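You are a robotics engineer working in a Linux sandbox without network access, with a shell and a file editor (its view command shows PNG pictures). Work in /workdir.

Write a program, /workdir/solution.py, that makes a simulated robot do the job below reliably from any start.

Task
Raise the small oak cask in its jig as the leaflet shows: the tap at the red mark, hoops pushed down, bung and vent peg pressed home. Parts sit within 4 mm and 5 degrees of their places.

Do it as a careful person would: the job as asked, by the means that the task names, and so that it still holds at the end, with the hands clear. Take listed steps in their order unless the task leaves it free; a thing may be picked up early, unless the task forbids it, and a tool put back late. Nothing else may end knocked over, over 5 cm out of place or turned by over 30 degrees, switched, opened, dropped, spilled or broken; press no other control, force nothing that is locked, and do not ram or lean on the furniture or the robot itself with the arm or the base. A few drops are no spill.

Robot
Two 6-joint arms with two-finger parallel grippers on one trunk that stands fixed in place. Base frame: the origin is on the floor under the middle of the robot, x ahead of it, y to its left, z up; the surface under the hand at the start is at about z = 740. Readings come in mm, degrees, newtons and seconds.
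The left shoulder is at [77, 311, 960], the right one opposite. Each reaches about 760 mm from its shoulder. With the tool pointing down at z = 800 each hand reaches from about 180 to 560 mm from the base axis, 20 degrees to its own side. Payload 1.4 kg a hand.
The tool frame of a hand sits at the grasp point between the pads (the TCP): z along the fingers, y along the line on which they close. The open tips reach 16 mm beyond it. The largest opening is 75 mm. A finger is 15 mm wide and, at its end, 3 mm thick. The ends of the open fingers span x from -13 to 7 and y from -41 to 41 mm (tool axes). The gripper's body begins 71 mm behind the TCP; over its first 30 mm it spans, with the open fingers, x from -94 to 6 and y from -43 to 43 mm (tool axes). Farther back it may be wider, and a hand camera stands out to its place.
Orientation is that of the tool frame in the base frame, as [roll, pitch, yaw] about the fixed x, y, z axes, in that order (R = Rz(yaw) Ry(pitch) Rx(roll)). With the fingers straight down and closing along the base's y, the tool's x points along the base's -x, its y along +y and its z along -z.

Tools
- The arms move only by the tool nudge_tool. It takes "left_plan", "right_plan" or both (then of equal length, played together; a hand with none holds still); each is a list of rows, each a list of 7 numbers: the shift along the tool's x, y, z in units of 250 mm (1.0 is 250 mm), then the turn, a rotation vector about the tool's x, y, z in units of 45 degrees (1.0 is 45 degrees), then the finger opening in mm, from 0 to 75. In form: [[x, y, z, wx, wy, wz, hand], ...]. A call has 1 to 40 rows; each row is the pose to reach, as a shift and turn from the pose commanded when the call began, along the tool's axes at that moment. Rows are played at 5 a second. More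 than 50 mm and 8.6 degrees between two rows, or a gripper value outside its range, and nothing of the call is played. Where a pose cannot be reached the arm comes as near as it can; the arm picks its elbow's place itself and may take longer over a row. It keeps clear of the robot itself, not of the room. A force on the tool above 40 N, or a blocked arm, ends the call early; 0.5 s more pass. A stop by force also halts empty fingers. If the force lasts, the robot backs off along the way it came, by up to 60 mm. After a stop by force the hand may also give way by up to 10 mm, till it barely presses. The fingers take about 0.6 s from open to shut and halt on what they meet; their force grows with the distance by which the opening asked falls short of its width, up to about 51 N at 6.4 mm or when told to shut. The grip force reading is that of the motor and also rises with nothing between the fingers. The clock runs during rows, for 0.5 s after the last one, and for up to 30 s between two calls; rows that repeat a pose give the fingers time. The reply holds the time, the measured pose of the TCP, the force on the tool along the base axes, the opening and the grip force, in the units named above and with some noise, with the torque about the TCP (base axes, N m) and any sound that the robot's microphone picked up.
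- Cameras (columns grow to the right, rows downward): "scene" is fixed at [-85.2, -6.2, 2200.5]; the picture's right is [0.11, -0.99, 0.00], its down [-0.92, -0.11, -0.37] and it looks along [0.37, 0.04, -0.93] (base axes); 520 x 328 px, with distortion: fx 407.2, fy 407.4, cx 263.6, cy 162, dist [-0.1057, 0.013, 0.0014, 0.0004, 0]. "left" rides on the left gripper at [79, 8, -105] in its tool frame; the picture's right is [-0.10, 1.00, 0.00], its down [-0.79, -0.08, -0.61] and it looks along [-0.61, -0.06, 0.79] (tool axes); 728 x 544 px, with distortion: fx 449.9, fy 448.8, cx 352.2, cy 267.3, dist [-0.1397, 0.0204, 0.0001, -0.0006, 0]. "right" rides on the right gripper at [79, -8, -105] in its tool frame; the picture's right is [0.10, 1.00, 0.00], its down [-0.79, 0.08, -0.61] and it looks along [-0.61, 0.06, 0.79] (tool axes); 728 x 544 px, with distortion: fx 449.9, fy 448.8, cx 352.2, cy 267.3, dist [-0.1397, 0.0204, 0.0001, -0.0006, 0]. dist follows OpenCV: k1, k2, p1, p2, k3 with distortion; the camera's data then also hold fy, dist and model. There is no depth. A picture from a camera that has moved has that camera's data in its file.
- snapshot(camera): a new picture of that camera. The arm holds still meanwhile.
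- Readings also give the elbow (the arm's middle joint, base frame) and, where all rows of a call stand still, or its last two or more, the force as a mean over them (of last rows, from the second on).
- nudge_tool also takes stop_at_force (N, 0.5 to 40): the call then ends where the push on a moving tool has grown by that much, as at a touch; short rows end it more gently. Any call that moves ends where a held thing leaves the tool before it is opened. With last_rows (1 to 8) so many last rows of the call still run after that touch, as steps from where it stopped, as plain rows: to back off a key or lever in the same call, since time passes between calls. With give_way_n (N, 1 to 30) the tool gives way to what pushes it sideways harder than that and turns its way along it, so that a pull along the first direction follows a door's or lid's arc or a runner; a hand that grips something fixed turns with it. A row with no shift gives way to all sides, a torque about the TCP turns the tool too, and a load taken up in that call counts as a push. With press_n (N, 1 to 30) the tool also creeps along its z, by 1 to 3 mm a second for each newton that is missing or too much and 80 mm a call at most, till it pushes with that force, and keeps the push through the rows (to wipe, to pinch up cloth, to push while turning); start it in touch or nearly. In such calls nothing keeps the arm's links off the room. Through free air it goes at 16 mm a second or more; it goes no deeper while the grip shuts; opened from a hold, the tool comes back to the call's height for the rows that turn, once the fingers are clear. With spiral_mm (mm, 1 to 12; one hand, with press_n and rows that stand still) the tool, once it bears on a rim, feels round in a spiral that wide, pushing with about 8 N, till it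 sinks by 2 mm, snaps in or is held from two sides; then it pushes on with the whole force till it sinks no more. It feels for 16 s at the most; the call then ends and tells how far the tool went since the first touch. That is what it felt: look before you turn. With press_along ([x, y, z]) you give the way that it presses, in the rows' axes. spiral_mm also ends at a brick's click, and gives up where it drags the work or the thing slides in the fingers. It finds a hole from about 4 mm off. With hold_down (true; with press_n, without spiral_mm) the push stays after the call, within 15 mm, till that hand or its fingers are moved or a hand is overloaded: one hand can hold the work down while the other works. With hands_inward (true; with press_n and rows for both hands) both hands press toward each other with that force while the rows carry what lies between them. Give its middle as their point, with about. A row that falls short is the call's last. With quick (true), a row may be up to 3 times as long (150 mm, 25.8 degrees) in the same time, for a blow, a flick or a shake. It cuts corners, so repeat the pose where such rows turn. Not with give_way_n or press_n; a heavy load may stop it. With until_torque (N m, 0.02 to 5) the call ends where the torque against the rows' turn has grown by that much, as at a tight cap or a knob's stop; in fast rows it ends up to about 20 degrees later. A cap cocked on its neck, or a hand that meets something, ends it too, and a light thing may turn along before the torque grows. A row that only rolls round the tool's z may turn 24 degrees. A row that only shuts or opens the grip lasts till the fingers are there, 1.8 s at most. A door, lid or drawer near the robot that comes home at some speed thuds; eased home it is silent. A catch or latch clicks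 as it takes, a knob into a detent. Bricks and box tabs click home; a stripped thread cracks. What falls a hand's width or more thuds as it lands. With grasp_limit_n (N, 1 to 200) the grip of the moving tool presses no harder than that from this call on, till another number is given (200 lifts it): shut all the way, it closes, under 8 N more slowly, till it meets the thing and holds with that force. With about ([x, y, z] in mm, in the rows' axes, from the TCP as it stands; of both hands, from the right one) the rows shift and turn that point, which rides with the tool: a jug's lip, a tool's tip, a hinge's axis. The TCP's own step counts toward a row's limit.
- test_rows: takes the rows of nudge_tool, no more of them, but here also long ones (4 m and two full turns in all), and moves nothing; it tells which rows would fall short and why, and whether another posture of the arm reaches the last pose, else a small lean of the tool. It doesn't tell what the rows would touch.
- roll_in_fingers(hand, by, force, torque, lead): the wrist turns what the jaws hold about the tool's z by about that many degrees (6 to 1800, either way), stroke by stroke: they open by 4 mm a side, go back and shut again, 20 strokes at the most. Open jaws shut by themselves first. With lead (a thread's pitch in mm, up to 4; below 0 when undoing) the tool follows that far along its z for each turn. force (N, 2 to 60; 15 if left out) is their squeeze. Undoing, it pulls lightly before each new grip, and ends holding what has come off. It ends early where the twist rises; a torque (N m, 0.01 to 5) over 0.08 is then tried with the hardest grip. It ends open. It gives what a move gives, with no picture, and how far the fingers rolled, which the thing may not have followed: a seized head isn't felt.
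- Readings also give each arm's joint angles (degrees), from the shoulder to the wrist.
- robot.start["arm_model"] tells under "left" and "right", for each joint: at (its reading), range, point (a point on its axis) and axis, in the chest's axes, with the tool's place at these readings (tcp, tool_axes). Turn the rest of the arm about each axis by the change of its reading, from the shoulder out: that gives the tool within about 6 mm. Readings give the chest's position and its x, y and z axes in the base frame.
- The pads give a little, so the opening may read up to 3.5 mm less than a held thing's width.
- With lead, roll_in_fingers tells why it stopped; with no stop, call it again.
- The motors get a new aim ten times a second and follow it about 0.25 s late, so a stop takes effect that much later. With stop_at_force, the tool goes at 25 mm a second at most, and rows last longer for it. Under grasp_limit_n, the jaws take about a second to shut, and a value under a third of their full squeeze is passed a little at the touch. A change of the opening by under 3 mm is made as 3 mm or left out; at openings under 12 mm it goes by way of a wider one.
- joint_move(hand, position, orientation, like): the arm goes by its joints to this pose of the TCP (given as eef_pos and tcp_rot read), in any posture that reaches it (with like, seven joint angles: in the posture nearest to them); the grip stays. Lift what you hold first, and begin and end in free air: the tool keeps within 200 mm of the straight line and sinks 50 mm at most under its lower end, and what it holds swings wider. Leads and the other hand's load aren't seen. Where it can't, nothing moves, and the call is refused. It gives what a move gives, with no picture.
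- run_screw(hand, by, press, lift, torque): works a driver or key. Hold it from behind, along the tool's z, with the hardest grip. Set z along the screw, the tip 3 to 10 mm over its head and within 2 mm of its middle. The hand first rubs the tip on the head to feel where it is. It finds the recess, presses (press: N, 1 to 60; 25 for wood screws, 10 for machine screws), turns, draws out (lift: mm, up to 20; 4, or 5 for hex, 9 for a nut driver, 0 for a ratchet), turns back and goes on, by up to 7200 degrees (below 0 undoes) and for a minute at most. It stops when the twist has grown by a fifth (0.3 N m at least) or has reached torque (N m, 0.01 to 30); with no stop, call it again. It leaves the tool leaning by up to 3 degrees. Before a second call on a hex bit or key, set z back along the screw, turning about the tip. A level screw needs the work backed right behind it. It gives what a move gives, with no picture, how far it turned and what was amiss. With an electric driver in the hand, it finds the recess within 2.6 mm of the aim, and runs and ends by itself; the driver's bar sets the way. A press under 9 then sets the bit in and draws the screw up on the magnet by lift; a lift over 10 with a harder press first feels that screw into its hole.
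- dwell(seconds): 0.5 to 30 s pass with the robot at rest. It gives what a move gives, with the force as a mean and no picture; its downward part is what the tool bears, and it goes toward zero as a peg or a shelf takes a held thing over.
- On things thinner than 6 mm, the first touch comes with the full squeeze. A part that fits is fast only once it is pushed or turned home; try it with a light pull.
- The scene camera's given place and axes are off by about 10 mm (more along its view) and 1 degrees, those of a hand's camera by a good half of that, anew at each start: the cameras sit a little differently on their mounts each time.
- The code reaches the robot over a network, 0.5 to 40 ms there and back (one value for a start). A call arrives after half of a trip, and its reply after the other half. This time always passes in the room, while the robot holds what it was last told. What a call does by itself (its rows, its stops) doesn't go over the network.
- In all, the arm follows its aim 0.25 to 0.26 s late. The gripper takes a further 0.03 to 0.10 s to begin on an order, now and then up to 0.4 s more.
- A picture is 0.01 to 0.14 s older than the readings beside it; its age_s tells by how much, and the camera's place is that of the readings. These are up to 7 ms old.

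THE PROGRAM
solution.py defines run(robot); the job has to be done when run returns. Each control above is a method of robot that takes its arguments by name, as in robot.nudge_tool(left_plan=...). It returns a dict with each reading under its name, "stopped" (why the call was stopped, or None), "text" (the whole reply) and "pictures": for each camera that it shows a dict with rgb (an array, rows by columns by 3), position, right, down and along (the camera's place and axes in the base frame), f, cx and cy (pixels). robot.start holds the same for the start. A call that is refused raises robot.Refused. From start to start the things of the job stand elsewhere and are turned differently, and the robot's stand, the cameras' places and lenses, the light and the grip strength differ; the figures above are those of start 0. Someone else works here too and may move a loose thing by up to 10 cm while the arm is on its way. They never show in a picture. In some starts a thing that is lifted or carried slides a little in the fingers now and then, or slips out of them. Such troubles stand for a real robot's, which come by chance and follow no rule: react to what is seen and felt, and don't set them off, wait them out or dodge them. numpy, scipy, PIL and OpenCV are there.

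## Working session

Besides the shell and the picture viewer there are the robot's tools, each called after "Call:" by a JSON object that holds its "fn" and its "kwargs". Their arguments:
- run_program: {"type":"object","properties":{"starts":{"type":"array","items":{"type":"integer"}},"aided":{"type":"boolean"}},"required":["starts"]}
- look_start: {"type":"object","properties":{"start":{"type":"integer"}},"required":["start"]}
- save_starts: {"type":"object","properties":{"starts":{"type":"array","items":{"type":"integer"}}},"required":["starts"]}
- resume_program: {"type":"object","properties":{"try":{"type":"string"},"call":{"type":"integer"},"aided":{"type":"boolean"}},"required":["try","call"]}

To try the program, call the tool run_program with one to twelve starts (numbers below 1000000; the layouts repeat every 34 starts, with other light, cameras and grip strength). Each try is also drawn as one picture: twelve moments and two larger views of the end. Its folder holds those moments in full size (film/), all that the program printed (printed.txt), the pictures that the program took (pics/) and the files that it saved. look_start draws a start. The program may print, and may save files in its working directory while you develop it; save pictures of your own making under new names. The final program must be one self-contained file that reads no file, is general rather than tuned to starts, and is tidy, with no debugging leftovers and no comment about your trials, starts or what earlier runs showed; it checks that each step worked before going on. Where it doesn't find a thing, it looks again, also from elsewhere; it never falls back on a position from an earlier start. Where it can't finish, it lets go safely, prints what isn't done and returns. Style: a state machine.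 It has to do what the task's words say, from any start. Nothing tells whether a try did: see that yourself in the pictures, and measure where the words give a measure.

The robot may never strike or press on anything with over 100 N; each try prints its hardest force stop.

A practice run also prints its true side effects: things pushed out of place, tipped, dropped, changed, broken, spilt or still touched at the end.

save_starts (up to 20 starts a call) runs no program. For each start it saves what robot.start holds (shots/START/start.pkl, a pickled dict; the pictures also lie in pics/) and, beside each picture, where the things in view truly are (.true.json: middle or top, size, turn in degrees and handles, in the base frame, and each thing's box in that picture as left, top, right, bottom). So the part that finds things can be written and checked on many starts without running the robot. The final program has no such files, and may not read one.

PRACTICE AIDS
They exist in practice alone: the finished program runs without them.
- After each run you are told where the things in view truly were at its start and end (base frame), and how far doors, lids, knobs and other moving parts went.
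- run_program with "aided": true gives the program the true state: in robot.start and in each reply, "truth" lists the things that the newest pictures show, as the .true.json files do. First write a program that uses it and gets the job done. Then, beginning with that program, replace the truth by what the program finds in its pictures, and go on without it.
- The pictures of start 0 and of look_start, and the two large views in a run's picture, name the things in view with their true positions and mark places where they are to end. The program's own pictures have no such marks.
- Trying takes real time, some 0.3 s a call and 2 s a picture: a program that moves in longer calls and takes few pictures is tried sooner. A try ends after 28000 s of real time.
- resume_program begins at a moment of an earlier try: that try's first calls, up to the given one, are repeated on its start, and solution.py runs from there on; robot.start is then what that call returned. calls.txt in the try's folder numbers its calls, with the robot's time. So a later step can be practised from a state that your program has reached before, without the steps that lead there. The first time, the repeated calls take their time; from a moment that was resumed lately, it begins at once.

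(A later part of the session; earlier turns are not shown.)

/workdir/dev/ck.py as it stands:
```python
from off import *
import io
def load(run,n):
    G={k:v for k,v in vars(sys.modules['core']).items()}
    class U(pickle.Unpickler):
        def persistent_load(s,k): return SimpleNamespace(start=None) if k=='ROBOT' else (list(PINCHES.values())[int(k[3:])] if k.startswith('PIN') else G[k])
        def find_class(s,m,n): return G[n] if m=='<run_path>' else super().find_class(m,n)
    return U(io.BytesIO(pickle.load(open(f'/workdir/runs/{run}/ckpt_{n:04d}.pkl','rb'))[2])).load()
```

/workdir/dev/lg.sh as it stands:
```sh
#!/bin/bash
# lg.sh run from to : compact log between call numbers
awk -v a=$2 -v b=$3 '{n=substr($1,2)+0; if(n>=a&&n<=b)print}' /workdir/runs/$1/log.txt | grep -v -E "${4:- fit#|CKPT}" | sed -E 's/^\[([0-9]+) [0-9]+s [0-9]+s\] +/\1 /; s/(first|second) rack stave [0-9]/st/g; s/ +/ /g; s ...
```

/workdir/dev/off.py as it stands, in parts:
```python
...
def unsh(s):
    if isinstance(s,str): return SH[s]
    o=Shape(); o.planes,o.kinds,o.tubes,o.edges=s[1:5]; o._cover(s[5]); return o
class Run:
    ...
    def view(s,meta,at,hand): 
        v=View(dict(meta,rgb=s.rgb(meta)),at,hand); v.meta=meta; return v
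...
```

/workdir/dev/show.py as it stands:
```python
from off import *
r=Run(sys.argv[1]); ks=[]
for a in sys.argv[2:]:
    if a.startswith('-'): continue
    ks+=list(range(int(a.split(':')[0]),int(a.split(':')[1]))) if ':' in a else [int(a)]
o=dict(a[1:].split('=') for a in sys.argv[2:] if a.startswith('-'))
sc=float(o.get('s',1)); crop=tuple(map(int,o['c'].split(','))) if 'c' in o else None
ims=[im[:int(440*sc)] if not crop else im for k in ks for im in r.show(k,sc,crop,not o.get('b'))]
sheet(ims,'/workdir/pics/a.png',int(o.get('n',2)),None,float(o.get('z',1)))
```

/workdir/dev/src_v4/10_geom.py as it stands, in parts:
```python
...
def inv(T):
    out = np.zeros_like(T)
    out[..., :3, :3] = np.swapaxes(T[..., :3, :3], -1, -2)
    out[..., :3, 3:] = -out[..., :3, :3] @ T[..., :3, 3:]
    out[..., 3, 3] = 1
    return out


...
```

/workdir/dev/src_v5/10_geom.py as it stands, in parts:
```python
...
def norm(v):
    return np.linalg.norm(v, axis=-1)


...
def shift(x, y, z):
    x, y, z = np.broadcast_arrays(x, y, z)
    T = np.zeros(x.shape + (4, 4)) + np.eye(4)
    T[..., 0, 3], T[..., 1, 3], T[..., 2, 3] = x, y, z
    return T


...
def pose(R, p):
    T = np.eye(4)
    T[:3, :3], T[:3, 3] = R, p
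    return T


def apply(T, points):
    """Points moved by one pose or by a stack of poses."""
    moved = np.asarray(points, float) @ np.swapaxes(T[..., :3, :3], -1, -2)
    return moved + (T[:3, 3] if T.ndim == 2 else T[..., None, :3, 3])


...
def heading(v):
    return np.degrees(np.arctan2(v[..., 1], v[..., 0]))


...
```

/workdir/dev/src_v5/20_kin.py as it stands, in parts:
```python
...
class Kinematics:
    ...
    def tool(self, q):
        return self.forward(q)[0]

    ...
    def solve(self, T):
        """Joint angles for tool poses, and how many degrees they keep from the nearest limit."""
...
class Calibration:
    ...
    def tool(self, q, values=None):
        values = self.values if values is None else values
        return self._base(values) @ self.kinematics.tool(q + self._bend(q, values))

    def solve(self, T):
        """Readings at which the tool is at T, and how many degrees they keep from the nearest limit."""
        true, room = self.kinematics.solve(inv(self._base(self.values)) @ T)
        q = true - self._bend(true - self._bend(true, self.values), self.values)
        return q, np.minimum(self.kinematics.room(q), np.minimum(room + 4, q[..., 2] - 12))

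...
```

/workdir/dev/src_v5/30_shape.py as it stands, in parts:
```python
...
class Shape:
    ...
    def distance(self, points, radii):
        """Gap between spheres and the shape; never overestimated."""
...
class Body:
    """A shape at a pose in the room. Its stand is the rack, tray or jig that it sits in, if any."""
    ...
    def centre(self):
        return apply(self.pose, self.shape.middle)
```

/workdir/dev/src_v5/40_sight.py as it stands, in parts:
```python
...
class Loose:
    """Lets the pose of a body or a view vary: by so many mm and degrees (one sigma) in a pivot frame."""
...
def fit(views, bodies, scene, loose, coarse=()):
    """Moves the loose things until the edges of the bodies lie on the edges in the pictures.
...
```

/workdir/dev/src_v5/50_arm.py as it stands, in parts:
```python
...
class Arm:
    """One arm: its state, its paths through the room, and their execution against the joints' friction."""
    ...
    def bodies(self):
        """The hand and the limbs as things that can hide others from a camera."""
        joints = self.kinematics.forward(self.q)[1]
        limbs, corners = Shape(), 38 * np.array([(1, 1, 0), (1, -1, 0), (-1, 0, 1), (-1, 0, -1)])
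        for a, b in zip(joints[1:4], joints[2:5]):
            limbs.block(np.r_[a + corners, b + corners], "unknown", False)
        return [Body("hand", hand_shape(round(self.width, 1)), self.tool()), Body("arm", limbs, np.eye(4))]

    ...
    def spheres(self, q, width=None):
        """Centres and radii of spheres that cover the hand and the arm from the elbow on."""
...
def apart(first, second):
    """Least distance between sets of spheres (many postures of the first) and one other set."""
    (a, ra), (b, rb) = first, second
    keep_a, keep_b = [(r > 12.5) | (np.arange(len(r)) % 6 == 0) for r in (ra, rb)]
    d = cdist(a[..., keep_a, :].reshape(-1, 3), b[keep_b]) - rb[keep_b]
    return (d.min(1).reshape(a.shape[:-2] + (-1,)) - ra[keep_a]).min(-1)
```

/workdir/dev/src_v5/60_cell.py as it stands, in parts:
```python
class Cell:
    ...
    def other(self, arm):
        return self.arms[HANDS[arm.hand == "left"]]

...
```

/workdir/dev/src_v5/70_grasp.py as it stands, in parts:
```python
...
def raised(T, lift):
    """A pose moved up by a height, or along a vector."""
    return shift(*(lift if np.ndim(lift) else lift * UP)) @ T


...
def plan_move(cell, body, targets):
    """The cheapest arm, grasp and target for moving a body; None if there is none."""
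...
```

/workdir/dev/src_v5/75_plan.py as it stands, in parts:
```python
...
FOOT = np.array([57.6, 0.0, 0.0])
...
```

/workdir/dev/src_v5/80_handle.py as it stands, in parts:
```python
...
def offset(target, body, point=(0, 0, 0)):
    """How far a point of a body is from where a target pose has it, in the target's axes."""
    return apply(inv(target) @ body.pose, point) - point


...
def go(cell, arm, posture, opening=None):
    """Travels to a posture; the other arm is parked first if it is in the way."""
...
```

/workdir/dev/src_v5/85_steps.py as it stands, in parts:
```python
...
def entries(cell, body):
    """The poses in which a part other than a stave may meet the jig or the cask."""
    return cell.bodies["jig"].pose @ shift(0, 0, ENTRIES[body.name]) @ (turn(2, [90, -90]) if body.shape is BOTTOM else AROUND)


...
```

```bash
cd /workdir; dev/lg.sh 045_start9 233 299 " fit#|CKPT" 110 | awk 'NR<=26'; echo; dev/lg.sh 045_start6 456 550 " fit#|CKPT" 110 | awk 'NR<=34'; dev/lg.sh 045_start6 524 550 " fit#|CKPT" 110
```

```text
233 DONE st jig ('oak stave', array([-1., -11., -0.]), 90.0, 1) 2----1----
233 STATE fetch st right pinch 0 lean 15 from None slot 2
236 locate st True
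239 locate st True
240 reached st right lean 15 skew 0 err [-0.3 -0.2 -1.9]
246 picked st right w 7.80 q [14.7 41.5 49.5 96.5 12.5 -62.7]
249 watch from [-78.9 217.9 189.8]
253 locate st True 2 [7.1 -0.6 34.9] [-1.9 -0.5 -0.6]
255 steer [-0.5 0.1 2.3]
257 locate st True 2 [5.7 -0.3 29.] [0.2 0.1 0.2]
258 bear [0. 0. -1.2] -> 2 [1.1 1.8 25.4] [0.4 0.8 0.3] w 7.50
259 bear [-0.5 0. -1.6] -> 2 [-2.9 -3.6 14.9] [-1. 0.5 0.2] w 7.50
260 bear [0.1 0. -1.] -> 2 [-0.9 -2.7 8.7] [-0.8 0.2 0.1] w 7.50
261 bear [0.1 0. -1.] -> 2 [-1.5 -3.9 5.9] [-0.5 0.4 0.4] w 7.50
262 bear [0.1 0. -1.] -> 2 [-1. -1.2 5.5] [-0.2 0.2 0.3] w 7.50
263 bear [0.6 0. -2.5] -> 2 [0.3 0.1 4.9] [-0.2 0.2 0.2] w 7.50
264 bear [-0.3 0. -4.] -> 2 [-1.8 -2.1 4.7] [-0.1 0.5 0.3] w 7.50
265 bear [0. 0. -7.] -> 2 [-1.4 -2.1 3.8] [-0.2 0.4 0.2] w 7.50
267 steer [-1. 0. -0.2]
269 locate st True 2 [4.7 -0.5 26.8] [-0.3 -0. 0.1]
270 bear [0. 0. -1.2] -> 2 [4. 1.8 25.1] [0.5 0.5 0.2] w 7.50
271 bear [-0.5 0. -1.6] -> 2 [-3.4 -4.1 12.6] [-0.7 0.3 0.2] w 7.50
272 bear [0.1 0. -1.] -> 2 [-2.1 -2.9 5.6] [-0.6 0.3 0.3] w 7.50
273 bear [0.1 0. -1.] -> 2 [-1.9 -1.6 5.4] [-0.2 0.5 0.4] w 7.50
274 bear [0.6 0. -2.5] -> 2 [-1. -0.8 4.9] [-0.3 0.4 0.2] w 7.50
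275 bear [-0.3 0. -4.] -> 2 [-2.5 -3.5 4.4] [-0.2 0.4 0.2] w 7.50

456 DONE st jig ('oak stave', array([-7., -2., -0.]), -19.0, 4) 2-4--01---
456 STATE fetch st right pinch 0 lean 50 from 2 slot 4
460 locate st True 2 [-0.7 -0.6 0.9] [0.8 4.7 0.9]
463 locate st True 2 [-0.3 -1.5 1.] [0.6 4.6 1.1]
466 reached st right lean 50 skew 0 err [0.4 -0.1 0.1]
469 picked st right w 7.30 q [43.9 40.2 56.6 49.4 39.2 55.2]
471 watch from [-159.1 192.1 160.8]
475 locate st True 4 [20.1 -7.7 34.7] [0.2 -1.2 0.2]
477 steer [1.9 0.6 5.1]
479 locate st True 4 [6.7 2.6 34.5] [0.8 -0.3 -0.1]
481 steer [0. -2.3 -0.4]
483 locate st True 4 [5.6 -1.9 27.1] [-0.1 0. -0.4]
484 bear [0. 0. -1.2] -> 4 [5. -6.1 13.] [-1.2 0.1 -0.1] w 7.30
485 bear [0.1 0. -1.] -> 4 [5.9 -1.3 12.9] [0.1 -0.6 -0.3] w 7.30
488 steer [-0.5 -2.4 -6.4]
490 locate st True 4 [6.2 -7.2 23.8] [-2.5 0.2 0.]
492 steer [0.6 2.4 -0.3]
494 locate st True 4 [3.5 3.9 26.9] [0.5 0.7 -0.2]
496 steer [-1. 0.5 1.9]
498 locate st True 4 [2.8 1.3 29.4] [0.5 0.6 0.3]
499 bear [0. 0. -1.2] -> 4 [5. -4.7 16.2] [-0.8 0.3 -0.2] w 7.30
500 bear [0.1 0. -1.] -> 4 [4. -0.2 16.7] [-0. -0.4 -0.4] w 7.30
503 steer [-0.2 0.2 3.1]
505 locate st True 4 [5.6 -0.6 30.] [-0.2 0.1 0.1]
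506 bear [0. 0. -1.2] -> 4 [5.8 -0.9 16.3] [-0.3 -0. -0.1] w 7.30
507 bear [0.1 0. -1.] -> 4 [5.6 3.4 16.4] [0.6 -0.6 -0.3] w 7.30
510 steer [-1. -2.5 -1.3]
512 locate st True 4 [5.9 -5.9 25.9] [-1.8 0. 0.4]
514 steer [-1. 0.8 -2.3]
516 locate st True 4 [5.7 1.3 24.1] [0.1 -0.1 0.]
517 bear [0. 0. -1.2] -> 4 [5.4 -1.8 17.] [-0.5 0.2 -0.] w 7.30
518 bear [0.1 0. -1.] -> 4 [4.9 2. 16.4] [0.4 -0.2 -0.2] w 7.30
521 steer [-0.4 1.8 -1.3]
523 locate st True 4 [4.7 1.3 25.7] [-0.1 0.3 -0.]
524 bear [0. 0. -1.2] -> 4 [4.8 -3.7 16.7] [-0.8 0.3 0.] w 7.30
525 bear [0.1 0. -1.] -> 4 [4.2 0.8 16.2] [0.2 -0.4 -0.3] w 7.30
527 TROUBLE place 1 Trouble('the st has not gone into the groove')
527 STATE recover
529 watch from [-157.4 191.3 164.1]
533 locate st True 4 [19.4 -19.7 23.] [-1.6 -1.6 -0.]
535 steer [1. -1.3 1.1]
537 locate st True 4 [7.4 -0.8 28.3] [-0. -0.3 -0.2]
538 bear [0. 0. -1.2] -> 4 [7.4 1.7 21.7] [0.4 -0.4 0.1] w 7.30
539 bear [-0.5 0. -1.6] -> 4 [1.5 1.6 20.5] [0.3 -0.2 -0.1] w 7.30
540 bear [-0.9 0. -1.6] -> 4 [-5.5 -4.6 9.8] [-1. 0.6 0.2] w 7.70
541 bear [0.1 0. -1.] -> 4 [-0.3 -5.8 2.1] [-1. 0. -0.4] w 7.70
542 bear [0.1 0. -1.] -> 4 [-1.2 -4. 1.1] [-0.6 0.1 0.1] w 7.30
543 bear [0. 0. -0.9] -> 4 [-2.3 0.4 1.1] [-0.2 0.1 0.1] w 7.30
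549 locate st True 4 [0.1 0.1 0.3] [-0. 1.5 0.]
550 DONE st jig ('oak stave', array([-6., -3., -0.]), 54.0, 2) 2---200---
550 STATE fetch st left pinch 0 lean 30 from None slot 7
```

```bash
cd /workdir; grep -E "^\[(228|232|262|266|270) .*fit#" runs/045_start13/log.txt | cut -c1-190; grep -E "^\[(24[0-9]|25[0-9]) .*fit#.*locate" runs/045_start9/log.txt | cut -c1-190;  grep -E "^\[(47[0-9]|48[0-9]|53[0-9]) .*fit#.*locate" runs/045_start6/log.txt | cut -c1-190
```

```text
[228 520s 32s]  fit#93 align ['226_right'] jig 0.93/0.67/65 first iron hoop 0.62/0.86/48 bottom 0.92/0.83/34 [ 1.6 -0.5  0.8  0.1 -0.3 -0.2]
[228 520s 32s]  fit#94 align ['228_left']  [0. 0. 0. 0. 0. 0.]
[228 520s 32s]  fit#95 locate ['226_right', '228_left'] jig 0.97/0.66/62 first iron hoop 0.63/0.87/51 bottom 0.93/0.84/35 first rack stave 1 0.73/0.64/117 [-5.1  2.3  3.9  2.9 -5.9  1. ] [-0
[232 528s 33s]  fit#96 align ['232_right'] jig 0.97/0.76/62 first iron hoop 0.59/0.87/53 bottom 0.91/0.81/35 [ 0.1 -0.3 -0.3  0.1  0.1  0. ]
[232 528s 33s]  fit#97 locate ['232_right'] jig 0.97/0.76/62 first iron hoop 0.58/0.86/54 bottom 0.92/0.80/35 first rack stave 1 0.79/0.67/78 [-0.4  0.5 -0.1  0.4  0.6  0.1] [-0.1  0.1  0.  
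[262 588s 34s]  fit#102 align ['262_right'] jig 0.97/0.74/63 first iron hoop 0.60/0.86/52 bottom 0.92/0.84/35 [ 0.   0.2 -0.   0.   0.1 -0. ]
[262 588s 34s]  fit#103 locate ['262_right'] jig 0.97/0.73/63 first iron hoop 0.62/0.86/51 bottom 0.92/0.83/35 first rack stave 1 0.88/0.67/77 [-0.2  0.1  0.8  0.8  1.7 -0.2] [-0.2  0.3  0.1
[266 595s 35s]  fit#104 align ['266_right'] jig 0.97/0.71/63 first iron hoop 0.63/0.86/47 bottom 0.91/0.83/35 [ 0.2 -0.3 -0.3  0.   0.1 -0.1]
[266 595s 35s]  fit#105 locate ['266_right'] jig 0.97/0.71/63 first iron hoop 0.65/0.87/48 bottom 0.92/0.83/35 first rack stave 1 0.88/0.66/78 [ 0.4  1.4 -0.3  0.1 -0.1  0.4] [-0.1  0.   0. 
[270 602s 35s]  fit#106 align ['270_right'] jig 0.97/0.73/65 first iron hoop 0.58/0.87/50 bottom 0.93/0.84/36 [ 0.2  0.5  0.  -0.2  0.1 -0. ]
[270 602s 35s]  fit#107 locate ['270_right'] jig 0.97/0.70/64 first iron hoop 0.59/0.87/49 bottom 0.92/0.84/35 first rack stave 1 0.90/0.76/73 [-0.5  0.7 -0.5  0.2 -0.1  0. ] [-0.1  0.1  0.1
[253 592s 48s]  fit#128 locate ['251_left', '253_right'] jig 0.96/0.81/132 first iron hoop 0.81/0.85/97 bottom 0.95/0.87/76 second rack stave 3 0.77/0.58/79 [ 1.7  2.5 -3.4 -0.6 -1.2  0.4] [
[257 600s 49s]  fit#130 locate ['257_left'] jig 0.95/0.84/69 first iron hoop 0.80/0.81/47 bottom 0.94/0.86/41 second rack stave 3 0.78/0.82/59 [-0.9  0.3 -0.2  0.   0.2 -0.2] [ 0.1  0.   0. 
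[475 1090s 91s]  fit#269 locate ['473_left', '475_right'] jig 0.94/0.87/78 first iron hoop 0.77/0.75/30 bottom 0.92/0.85/38 first rack stave 3 0.93/0.78/117 [-2.2 -1.   4.3  0.2  0.2 -0.9] [
[479 1098s 91s]  fit#271 locate ['479_left'] jig 0.95/0.85/70 first iron hoop 0.80/0.73/30 bottom 0.91/0.83/38 first rack stave 3 0.94/0.55/40 [-0.7  0.2 -0.2 -0.1 -0.   0.1] [ 0. -0. -0.  0
[483 1104s 91s]  fit#273 locate ['483_left'] jig 0.95/0.88/70 first iron hoop 0.81/0.79/30 bottom 0.90/0.84/38 first rack stave 3 0.94/0.60/49 [-0.6  0.4  0.1  0.1  0.   0.1] [ 0.  -0.  -0. 
[533 1193s 95s]  fit#290 locate ['531_left', '533_right'] jig 0.94/0.89/75 first iron hoop 0.83/0.79/36 bottom 0.94/0.83/49 first rack stave 3 0.95/0.75/115 [ 3.7 -1.4  2.9  1.1  1.4 -1.3] [
[537 1201s 96s]  fit#292 locate ['537_left'] jig 0.96/0.89/72 first iron hoop 0.80/0.78/30 bottom 0.90/0.82/38 first rack stave 3 0.93/0.75/52 [ 0.   0.1 -0.   0.3 -0.1 -0. ] [ 0.  0.  0.  0
```

```bash
cd /workdir/dev; python show.py 045_start6 269 273 292 -s=1.5 -c=500,480 -n=3 2>&1 | tail -3
```

```text
(no output)
```

View /workdir/pics/a.png

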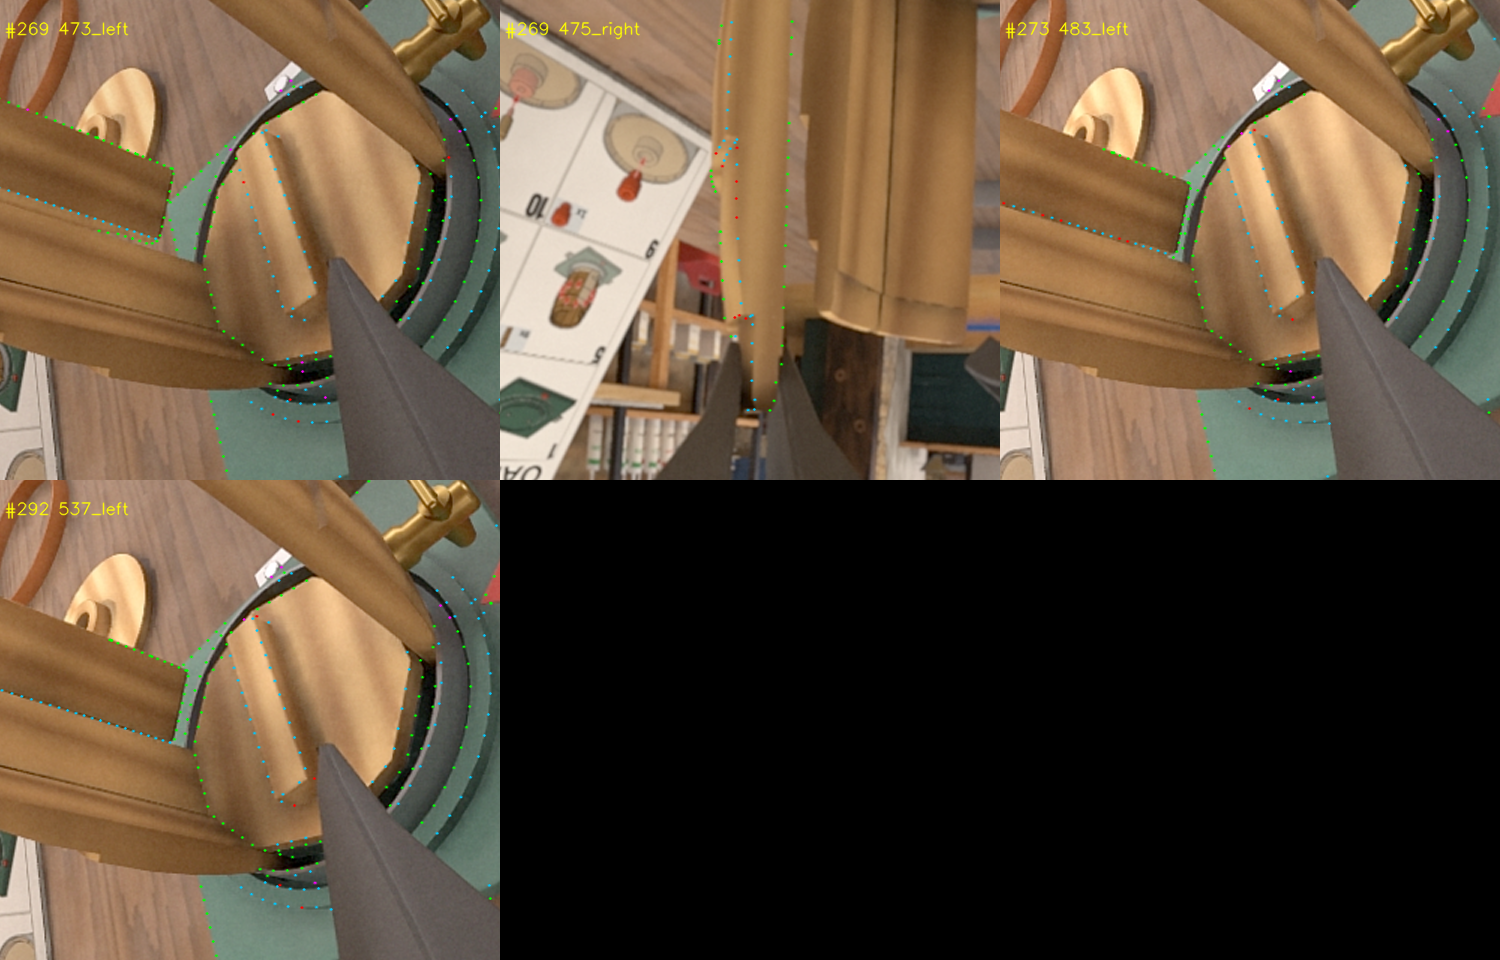

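```bash
cd /workdir/dev; sed -i "s/def persistent_load(s,k): return SimpleNamespace(start=None) if k=='ROBOT' else (list(PINCHES.values())\[int(k\[3:\])\] if k.startswith('PIN') else G\[k\])/def persistent_load(s,k): return SimpleNamespace(start=None) if k=='ROBOT' else list(PINCHES.values())[int(k[3:])] if k[:3]=='PIN' and k[3:].isdigit() else list(LYING_PINCHES.values())[int(k[3:])][0] if k[:3]=='LIE' else G[k]/; s/return G\[n\] if m=='<run_path>'/return G['Job' if n=='Job2' else n] if m=='<run_path>'/" ck.py; sed -i "s/else G\[k\]$/else G['Job' if k=='Job2' else k]/" ck.py; cat > t25.py <<'E'
from ck import *
job=load('045_start9',117); cell=job.cell
b=cell.bodies['bottom']; m=plan_move(cell,b,entries(cell,b)); arm=m.arm
for n,x in cell.bodies.items():
    if 'stave' not in n: print(n,x.centre(),heading(x.pose[:,0]).round())
print('leaflet',cell.leaflet.pose[:3,3],cell.leaflet.shape.middle,cell.leaflet.shape.half)
sent=[]
Arm.send=lambda s,c,opening=None: sent.extend(c)
go(cell,arm,arm.calibration.solve(raised(b.pose@m.grasp,m.pinch.lift))[0],m.pinch.opening)
print(len(sent))
for k,q in enumerate(sent):
    if k%2 and k<40: continue
    P,R=arm.spheres(q[None]); best=min(((x.shape.distance(apply(inv(x.pose),P[0]),R).min(),x.name,x.shape.distance(apply(inv(x.pose),P[0]),R).argmin()) for x in [*cell.bodies.values(),*cell.fences]))
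    print(k,q.round(),arm.tool(q)[:3,3].round(),round(best[0]),best[1],P[0][best[2]].round(),R[best[2]],'other',apart((P,R),cell.other(arm).spheres(cell.other(arm).q)).round())
E
python t25.py; sed -n 117,121p ../runs/045_start9/calls.txt
```

```text
jig [487.47 101.28 754.  ] 1.0
first rack [429.7  374.36 753.22] -94.0
second rack [ 472.79 -211.93  753.06] -101.0
first iron hoop [489.97 101.31 765.  ] -19.0
second iron hoop [628.63 512.8  750.11] 0.0
copper hoop [ 720.49 -256.67  748.1 ] 0.0
bottom [642.36  89.63 750.62] 109.0
head [641.85 -75.51 750.14] 0.0
tray [ 600.85 -411.79  749.96] 4.0
bung [ 575.42 -413.68  761.26] 4.0
peg [ 624.78 -409.97  765.51] 4.0
leaflet [745.97   0.   740.  ] [100.  85. 155.] [100. 220. 175.]
61
0 [-32.  40.  83.  53.  -5.  93.] [447. 139. 792.] 8 jig [462. 127. 777.] 1.3 other [338.]
2 [-33.  39.  83.  54.  -7.  92.] [451. 138. 802.] 12 first iron hoop [435. 148. 787.] 1.3 other [332.]
4 [-32.  41.  82.  53.  -6.  92.] [451. 140. 792.] 7 first iron hoop [436. 150. 776.] 1.3 other [337.]
6 [-32.  41.  81.  53.  -5.  90.] [457. 138. 791.] 1 first iron hoop [441. 147. 775.] 1.3 other [339.]
8 [-31.  42.  80.  53.  -4.  89.] [463. 136. 791.] -1 first iron hoop [449. 149. 775.] 1.3 other [340.]
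10 [-30.  42.  79.  53.  -3.  88.] [468. 135. 791.] 2 first iron hoop [456. 151. 775.] 1.3 other [342.]
12 [-30.  43.  77.  52.  -1.  87.] [474. 134. 791.] 5 jig [457. 141. 774.] 1.3 other [345.]
14 [-29.  44.  76.  52.  -0.  86.] [479. 133. 791.] 4 jig [463. 138. 774.] 1.3 other [348.]
16 [-28.  44.  75.  52.   1.  84.] [486. 131. 791.] 4 jig [469. 136. 774.] 1.3 other [351.]
18 [-28.  45.  73.  52.   2.  83.] [492. 130. 791.] 4 jig [475. 134. 774.] 1.3 other [355.]
20 [-27.  45.  72.  52.   3.  82.] [497. 129. 792.] 5 jig [484. 141. 774.] 1.3 other [358.]
22 [-26.  46.  71.  52.   4.  81.] [503. 129. 792.] 5 jig [489. 139. 774.] 1.3 other [362.]
24 [-26.  47.  70.  52.   5.  80.] [509. 128. 793.] 5 jig [495. 137. 774.] 1.3 other [366.]
26 [-25.  47.  68.  51.   7.  78.] [516. 127. 794.] 5 jig [502. 135. 775.] 1.3 other [372.]
28 [-24.  48.  67.  51.   8.  77.] [522. 127. 794.] 6 jig [507. 134. 775.] 1.3 other [376.]
30 [-24.  49.  65.  51.   9.  76.] [529. 126. 795.] 7 jig [514. 132. 776.] 1.3 other [383.]
32 [-23.  49.  63.  51.  11.  74.] [536. 126. 797.] 8 jig [521. 131. 777.] 1.3 other [389.]
34 [-22.  50.  62.  51.  12.  72.] [545. 125. 798.] 9 jig [530. 129. 779.] 1.3 other [397.]
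36 [-21.  51.  60.  51.  14.  71.] [551. 126. 800.] 9 first iron hoop [536. 128. 780.] 1.3 other [404.]
38 [-20.  52.  58.  50.  15.  69.] [558. 126. 802.] 6 first iron hoop [543. 127. 782.] 1.3 other [411.]
40 [-19.  52.  57.  50.  17.  68.] [565. 126. 803.] 7 first iron hoop [550. 127. 783.] 1.3 other [418.]
41 [-19.  53.  56.  50.  17.  67.] [570. 126. 805.] 10 first iron hoop [555. 126. 785.] 1.3 other [422.]
42 [-19.  53.  55.  50.  18.  67.] [572. 127. 806.] 11 first iron hoop [557. 126. 785.] 1.3 other [425.]
43 [-18.  53.  54.  50.  19.  65.] [579. 127. 807.] 16 first iron hoop [564. 126. 787.] 1.3 other [431.]
44 [-17.  54.  53.  50.  20.  64.] [584. 128. 809.] 22 first iron hoop [569. 125. 789.] 1.3 other [437.]
45 [-17.  55.  51.  49.  22.  63.] [591. 129. 812.] 25 first iron hoop [575. 119. 800.] 1.4605555555555556 other [445.]
46 [-16.  55.  50.  49.  23.  61.] [598. 130. 814.] 25 jig [583. 126. 795.] 1.3 other [453.]
47 [-15.  56.  48.  49.  25.  60.] [606. 132. 818.] 31 jig [591. 126. 798.] 1.3 other [463.]
48 [-14.  57.  45.  49.  27.  57.] [616. 134. 823.] 40 jig [602. 127. 803.] 1.3 other [475.]
49 [-12.  59.  42.  48.  29.  55.] [627. 138. 828.] 47 bottom [613. 129. 810.] 1.3 other [486.]
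50 [-11.  60.  39.  48.  32.  52.] [638. 142. 835.] 54 bottom [625. 132. 816.] 1.3 other [497.]
51 [-9. 61. 37. 48. 34. 49.] [648. 147. 842.] 61 bottom [635. 135. 824.] 1.3 other [509.]
52 [-8. 62. 34. 48. 37. 47.] [658. 153. 849.] 69 bottom [645. 139. 832.] 1.3 other [516.]
53 [-7. 64. 31. 47. 39. 44.] [667. 159. 856.] 76 leaflet [691. 156. 851.] 1.3 other [521.]
54 [-6. 64. 30. 47. 41. 43.] [671. 162. 860.] 73 leaflet [695. 160. 854.] 1.3 other [523.]
55 [-8. 67. 31. 49. 41. 46.] [649. 142. 825.] 47 bottom [635. 128. 810.] 1.3 other [519.]
56 [-9. 69. 31. 51. 42. 48.] [636. 129. 802.] 24 bottom [620. 116. 787.] 1.3 other [512.]
57 [-10.  70.  31.  51.  42.  49.] [627. 123. 789.] 11 bottom [648. 123. 774.] 1.3 other [507.]
58 [-10.  70.  31.  52.  42.  50.] [624. 119. 783.] 5 bottom [644. 119. 768.] 1.3 other [504.]
59 [-10.  70.  31.  52.  42.  50.] [624. 119. 783.] 5 bottom [644. 119. 768.] 1.3 other [504.]
60 [-10.  69.  31.  51.  42.  49.] [630. 122. 794.] 17 bottom [651. 122. 779.] 1.3 other [506.]
117 264.4 s dwell
118 273.1 s nudge_tool
119 275.4 s nudge_tool
120 277.1 s nudge_tool
121 278.3 s nudge_tool
```

```bash
cd /workdir/dev; cat >> off.py <<'E'
def refit(r,k,sig=None,pre=None):
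    rec=r.fits[k]; B=[Body(n,unsh(x),p0.copy()) for n,x,p0,p1 in rec['B']]; V=[]; SC={}
    for meta,at,hand,sc in rec['views']:
        v=r.view(meta,at.copy(),hand); V.append(v); SC[v]=[B[i] for i in sc]
    get=lambda key:V[key[1]] if key[0]=='v' else B[key[1]]
    L=[];C=[]
    for j,(keys,sigma,frame,co) in enumerate(rec['loose']):
        t=get(keys[0]); p=inv(t.pose)@frame
        if j==0 and pre is not None: t.pose=t.pose@pre
        l=Loose(t,sig if sig is not None and j==0 else sigma,p,[get(x) for x in keys[1:]]); L.append(l)
        if co: C.append(l)
    res=fit(V,[B[i] for i in rec['bodies']],lambda v:SC[v],L,C); return res,L,B,V,SC
E
cat > t26.py <<'E'
from off import *
for name,k in (('045_start13',95),('045_start9',128),('045_start6',269)):
    r=Run(name); s0=r.fits[k]['loose'][0][1]; print(name,s0)
    for sig,pre in ((s0,0),(s0*[1,1,3,1,1,1],0),(s0*[2,2,3,1,1,1],0),(s0*[2,2,2,1,2,1],0),(s0,-5),(s0,-10),(s0,5)):
        res,L,B,V,SC=refit(r,k,sig,shift(0,0,pre)); b=L[0].thing; x=res[b]; p0=[p for n,_,p,_ in r.fits[k]['B'] if n==b.name][0]
        print(sig,pre,'%.2f %.2f %.2f'%(x.share,x.faint,x.overall),'foot',offset(p0,b,FOOT).round(1),'top',offset(p0,b,FOOT+[0,0,150]).round(1))
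E
python t26.py; grep -h -o "hand out of reach[^]]*" ../runs/0[234]*/log.txt | sed -E 's/[0-9.]+/N/g' | sort | uniq -c | sort -rn | head
```

```text
045_start13 [1.69 1.56 1.69 0.65 1.95 0.65]
[1.69 1.56 1.69 0.65 1.95 0.65] 0 0.71 0.64 0.69 foot [ -0.7 -20.6   2.3] top [ 2.5 -5.3  1.5]
[1.69 1.56 5.07 0.65 1.95 0.65] 0 0.92 0.56 0.77 foot [  0.6 -20.7  -7.5] top [ 1.6 -7.6 -8.1]
[3.38 3.12 5.07 0.65 1.95 0.65] 0 0.92 0.56 0.77 foot [  1.  -20.7  -8.1] top [ 2.4 -7.3 -8.7]
[3.38 3.12 3.38 0.65 3.9  0.65] 0 0.94 0.62 0.82 foot [  0.5 -20.7  -7.5] top [ 2.  -7.1 -8.1]
[1.69 1.56 1.69 0.65 1.95 0.65] -5 0.80 0.57 0.71 foot [ -1.  -21.   -3.5] top [ 2.9 -5.8 -4.3]
[1.69 1.56 1.69 0.65 1.95 0.65] -10 0.79 0.56 0.70 foot [  0.6 -21.3  -7.6] top [ 1.5 -5.1 -8.4]
[1.69 1.56 1.69 0.65 1.95 0.65] 5 0.70 0.63 0.68 foot [ -1.  -20.9   6.8] top [ 2.8 -4.5  5.8]
045_start9 [1.69 1.56 1.69 0.65 1.95 0.65]
[1.69 1.56 1.69 0.65 1.95 0.65] 0 0.74 0.57 0.67 foot [ 3.8 -2.3  3.8] top [2.4 0.9 3.8]
[1.69 1.56 5.07 0.65 1.95 0.65] 0 0.75 0.59 0.69 foot [ 3.4 -2.7  4.2] top [2.3 1.  4.1]
[3.38 3.12 5.07 0.65 1.95 0.65] 0 0.73 0.60 0.68 foot [ 2.9 -3.3  4.9] top [2.5 1.3 4.9]
[3.38 3.12 3.38 0.65 3.9  0.65] 0 0.75 0.59 0.69 foot [ 3.9 -2.1  3.6] top [2.4 0.8 3.6]
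[1.69 1.56 1.69 0.65 1.95 0.65] -5 0.79 0.68 0.74 foot [ 7.4  0.2 -0.2] top [ 0.8 -0.4 -0.4]
[1.69 1.56 1.69 0.65 1.95 0.65] -10 0.58 0.61 0.60 foot [ 4.6 -2.1 -7.7] top [ 2.6  0.2 -7.7]
[1.69 1.56 1.69 0.65 1.95 0.65] 5 0.73 0.61 0.69 foot [ 2.9 -3.3  5. ] top [2.3 1.1 4.9]
045_start6 [1.69 1.56 1.69 0.65 1.95 0.65]
[1.69 1.56 1.69 0.65 1.95 0.65] 0 0.93 0.78 0.88 foot [ 3.1  4.2 -1.1] top [ 0.9  4.8 -1.1]
[1.69 1.56 5.07 0.65 1.95 0.65] 0 0.95 0.77 0.89 foot [ 6.4  3.3 -3.9] top [ 1.9  4.8 -4. ]
[3.38 3.12 5.07 0.65 1.95 0.65] 0 0.92 0.76 0.87 foot [ 3.1  4.2 -1.2] top [ 0.7  5.1 -1.2]
[3.38 3.12 3.38 0.65 3.9  0.65] 0 0.93 0.78 0.88 foot [ 6.4  3.3 -3.9] top [ 2.8  4.6 -4. ]
[1.69 1.56 1.69 0.65 1.95 0.65] -5 0.92 0.76 0.87 foot [ 6.4  3.3 -4. ] top [ 2.5  4.6 -4. ]
[1.69 1.56 1.69 0.65 1.95 0.65] -10 0.80 0.57 0.71 foot [ 7.6  3.9 -4.6] top [ 3.1 -2.6 -4.8]
[1.69 1.56 1.69 0.65 1.95 0.65] 5 0.88 0.79 0.85 foot [-1.9  5.4  3.5] top [-1.2  5.6  3.5]
     23 hand out of reach, approached as far as the arm can: row N (row N: the arm would meet the robot's body; short by N mm and N degrees)"
      6 hand out of reach, approached as far as the arm can: row N (row N: joint N at its end (N is at the shoulder); short by N mm and N degrees)'
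      2 hand out of reach, approached as far as the arm can: row N (row N: the arm can't take that pose from this posture; short by N mm and N degrees)"
```

```bash
cd /workdir/dev; cat > t27.py <<'E'
from off import *
for name in sys.argv[1:]:
    r=Run(name); n=0;m=0; last=None
    for k,rec in enumerate(r.fits):
        if rec['by']!='locate': continue
        again=rec['call']==last; last=rec['call']
        if again: continue
        n+=1; q0=rec['res'][-1]['overall']
        if q0>0.8: continue
        m+=1; s0=rec['loose'][0][1]; out=''
        nm,_,p0,p1=rec['B'][rec['bodies'][-1]]; better=False
        for f in (2,3):
            res,L,B,V,SC=refit(r,k,s0*f); b=L[0].thing; x=res[b]; d=offset(p1,b,FOOT if 'stave' in nm else np.zeros(3))
            out+=' | x%d %.2f %s'%(f,x.overall,d.round().astype(int)); better|=x.overall>q0+0.03 and norm(d)>1.5
        if better: print(name[4:],k,rec['call'],nm[-8:],len(rec['views']),'%.2f'%q0,out)
    print(n,m)
E
(python t27.py 045_start13 > /tmp/a.txt & python t27.py 045_start9 045_start6 > /tmp/b.txt; wait); cat /tmp/a.txt /tmp/b.txt
```

```text
start13 95 228  stave 1 2 0.70  | x2 0.76 [-5 -1  0] | x3 0.85 [ 0  1 -9]
start13 97 232  stave 1 1 0.76  | x2 0.83 [-3 -1 -4] | x3 0.90 [  1   1 -10]
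start13 99 236  stave 1 1 0.76  | x2 0.82 [-3 -1 -2] | x3 0.89 [ 2  1 -9]
start13 101 249  stave 1 1 0.79  | x2 0.83 [ 0  0 -3] | x3 0.86 [ 4  1 -8]
start13 139 358  stave 1 2 0.75  | x2 0.79 [0 0 0] | x3 0.80 [ 6  2 -8]
start13 237 531  stave 4 1 0.73  | x2 0.74 [0 2 0] | x3 0.76 [-1  4  1]
start13 248 564  stave 0 1 0.65  | x2 0.70 [2 0 0] | x3 0.69 [ 3 -1 -1]
start13 250 567  stave 0 1 0.60  | x2 0.67 [ 0 -1  0] | x3 0.69 [-1  0  1]
start13 304 714  stave 3 1 0.73  | x2 0.75 [-3 -1  0] | x3 0.76 [-3 -1  0]
start13 341 830 per hoop 1 0.06  | x2 0.07 [-1 -5 -6] | x3 0.44 [ -2 -66  -5]
start13 373 930 ron hoop 2 0.37  | x2 0.63 [-7  7  6] | x3 0.64 [-7  7  6]
start13 404 1035 peg 1 0.76  | x2 0.79 [-1 -2  1] | x3 0.78 [-2 -3  1]
142 62
start9 121 236  stave 3 1 0.50  | x2 0.54 [3 0 0] | x3 0.44 [4 5 0]
start9 128 253  stave 3 2 0.69  | x2 0.77 [ 4  3 -4] | x3 0.79 [ 4  3 -3]
start9 173 406  stave 0 1 0.73  | x2 0.75 [0 1 0] | x3 0.76 [0 2 0]
start9 184 440  stave 2 1 0.70  | x2 0.70 [ 0 -1  0] | x3 0.73 [ 0 -2  0]
start9 224 556  stave 1 2 0.64  | x2 0.80 [  1  -2 -12] | x3 0.80 [  1  -2 -12]
start9 315 859 peg 2 0.72  | x2 0.73 [0 0 0] | x3 0.75 [-2  3  1]
start9 321 872 peg 2 0.66  | x2 0.75 [1 0 5] | x3 0.79 [3 0 6]
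start9 324 886 peg 2 0.67  | x2 0.75 [1 1 9] | x3 0.79 [0 1 9]
start9 330 906 peg 2 0.71  | x2 0.73 [1 0 0] | x3 0.78 [-4  2 18]
start9 363 1014 peg 2 0.79  | x2 0.88 [-1 -6 -2] | x3 0.88 [ 1 -7 -3]
118 47
start6 159 239  stave 1 1 0.71  | x2 0.77 [ 0 -1  0] | x3 0.78 [ 0 -2  0]
start6 206 271  stave 1 1 0.72  | x2 0.77 [ 0 -2  0] | x3 0.75 [-1 -2  1]
start6 251 422  stave 3 1 0.72  | x2 0.76 [-2  0  0] | x3 0.78 [-3 -1  1]
start6 253 425  stave 3 1 0.69  | x2 0.67 [-2 -1  0] | x3 0.80 [-5 -3  0]
start6 262 455  stave 3 1 0.66  | x2 0.70 [1 0 1] | x3 0.71 [1 0 2]
start6 264 460  stave 3 1 0.70  | x2 0.72 [-1 -1  1] | x3 0.77 [-1 -4  1]
start6 301 567  stave 0 2 0.69  | x2 0.78 [ 1  0 -3] | x3 0.77 [ 1  1 -3]
start6 309 594  stave 2 1 0.72  | x2 0.76 [-1  1  1] | x3 0.61 [1 2 0]
start6 331 666  stave 4 1 0.69  | x2 0.68 [ 0 -1  0] | x3 0.74 [-1 -3  0]
start6 342 701  stave 4 1 0.62  | x2 0.70 [1 1 2] | x3 0.71 [2 2 4]
start6 350 723  stave 4 2 0.73  | x2 0.76 [ 2 -1  2] | x3 0.78 [3 0 0]
start6 434 996 bung 2 0.49  | x2 0.56 [-1  0  0] | x3 0.59 [-2  0  0]
start6 441 1018 bung 2 0.50  | x2 0.57 [1 7 0] | x3 0.58 [1 7 0]
start6 449 1031 bung 2 0.56  | x2 0.63 [ 1 -1  0] | x3 0.59 [ 1 -2  0]
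start6 461 1067 bung 2 0.60  | x2 0.62 [ 0 -2  0] | x3 0.67 [ 0 -6 12]
start6 473 1099 bung 2 0.37  | x2 0.42 [ 1 -1 -6] | x3 0.35 [-3 -1 -7]
start6 516 1165 bung 1 0.15  | x2 0.65 [1 1 9] | x3 0.65 [2 1 9]
138 71
```

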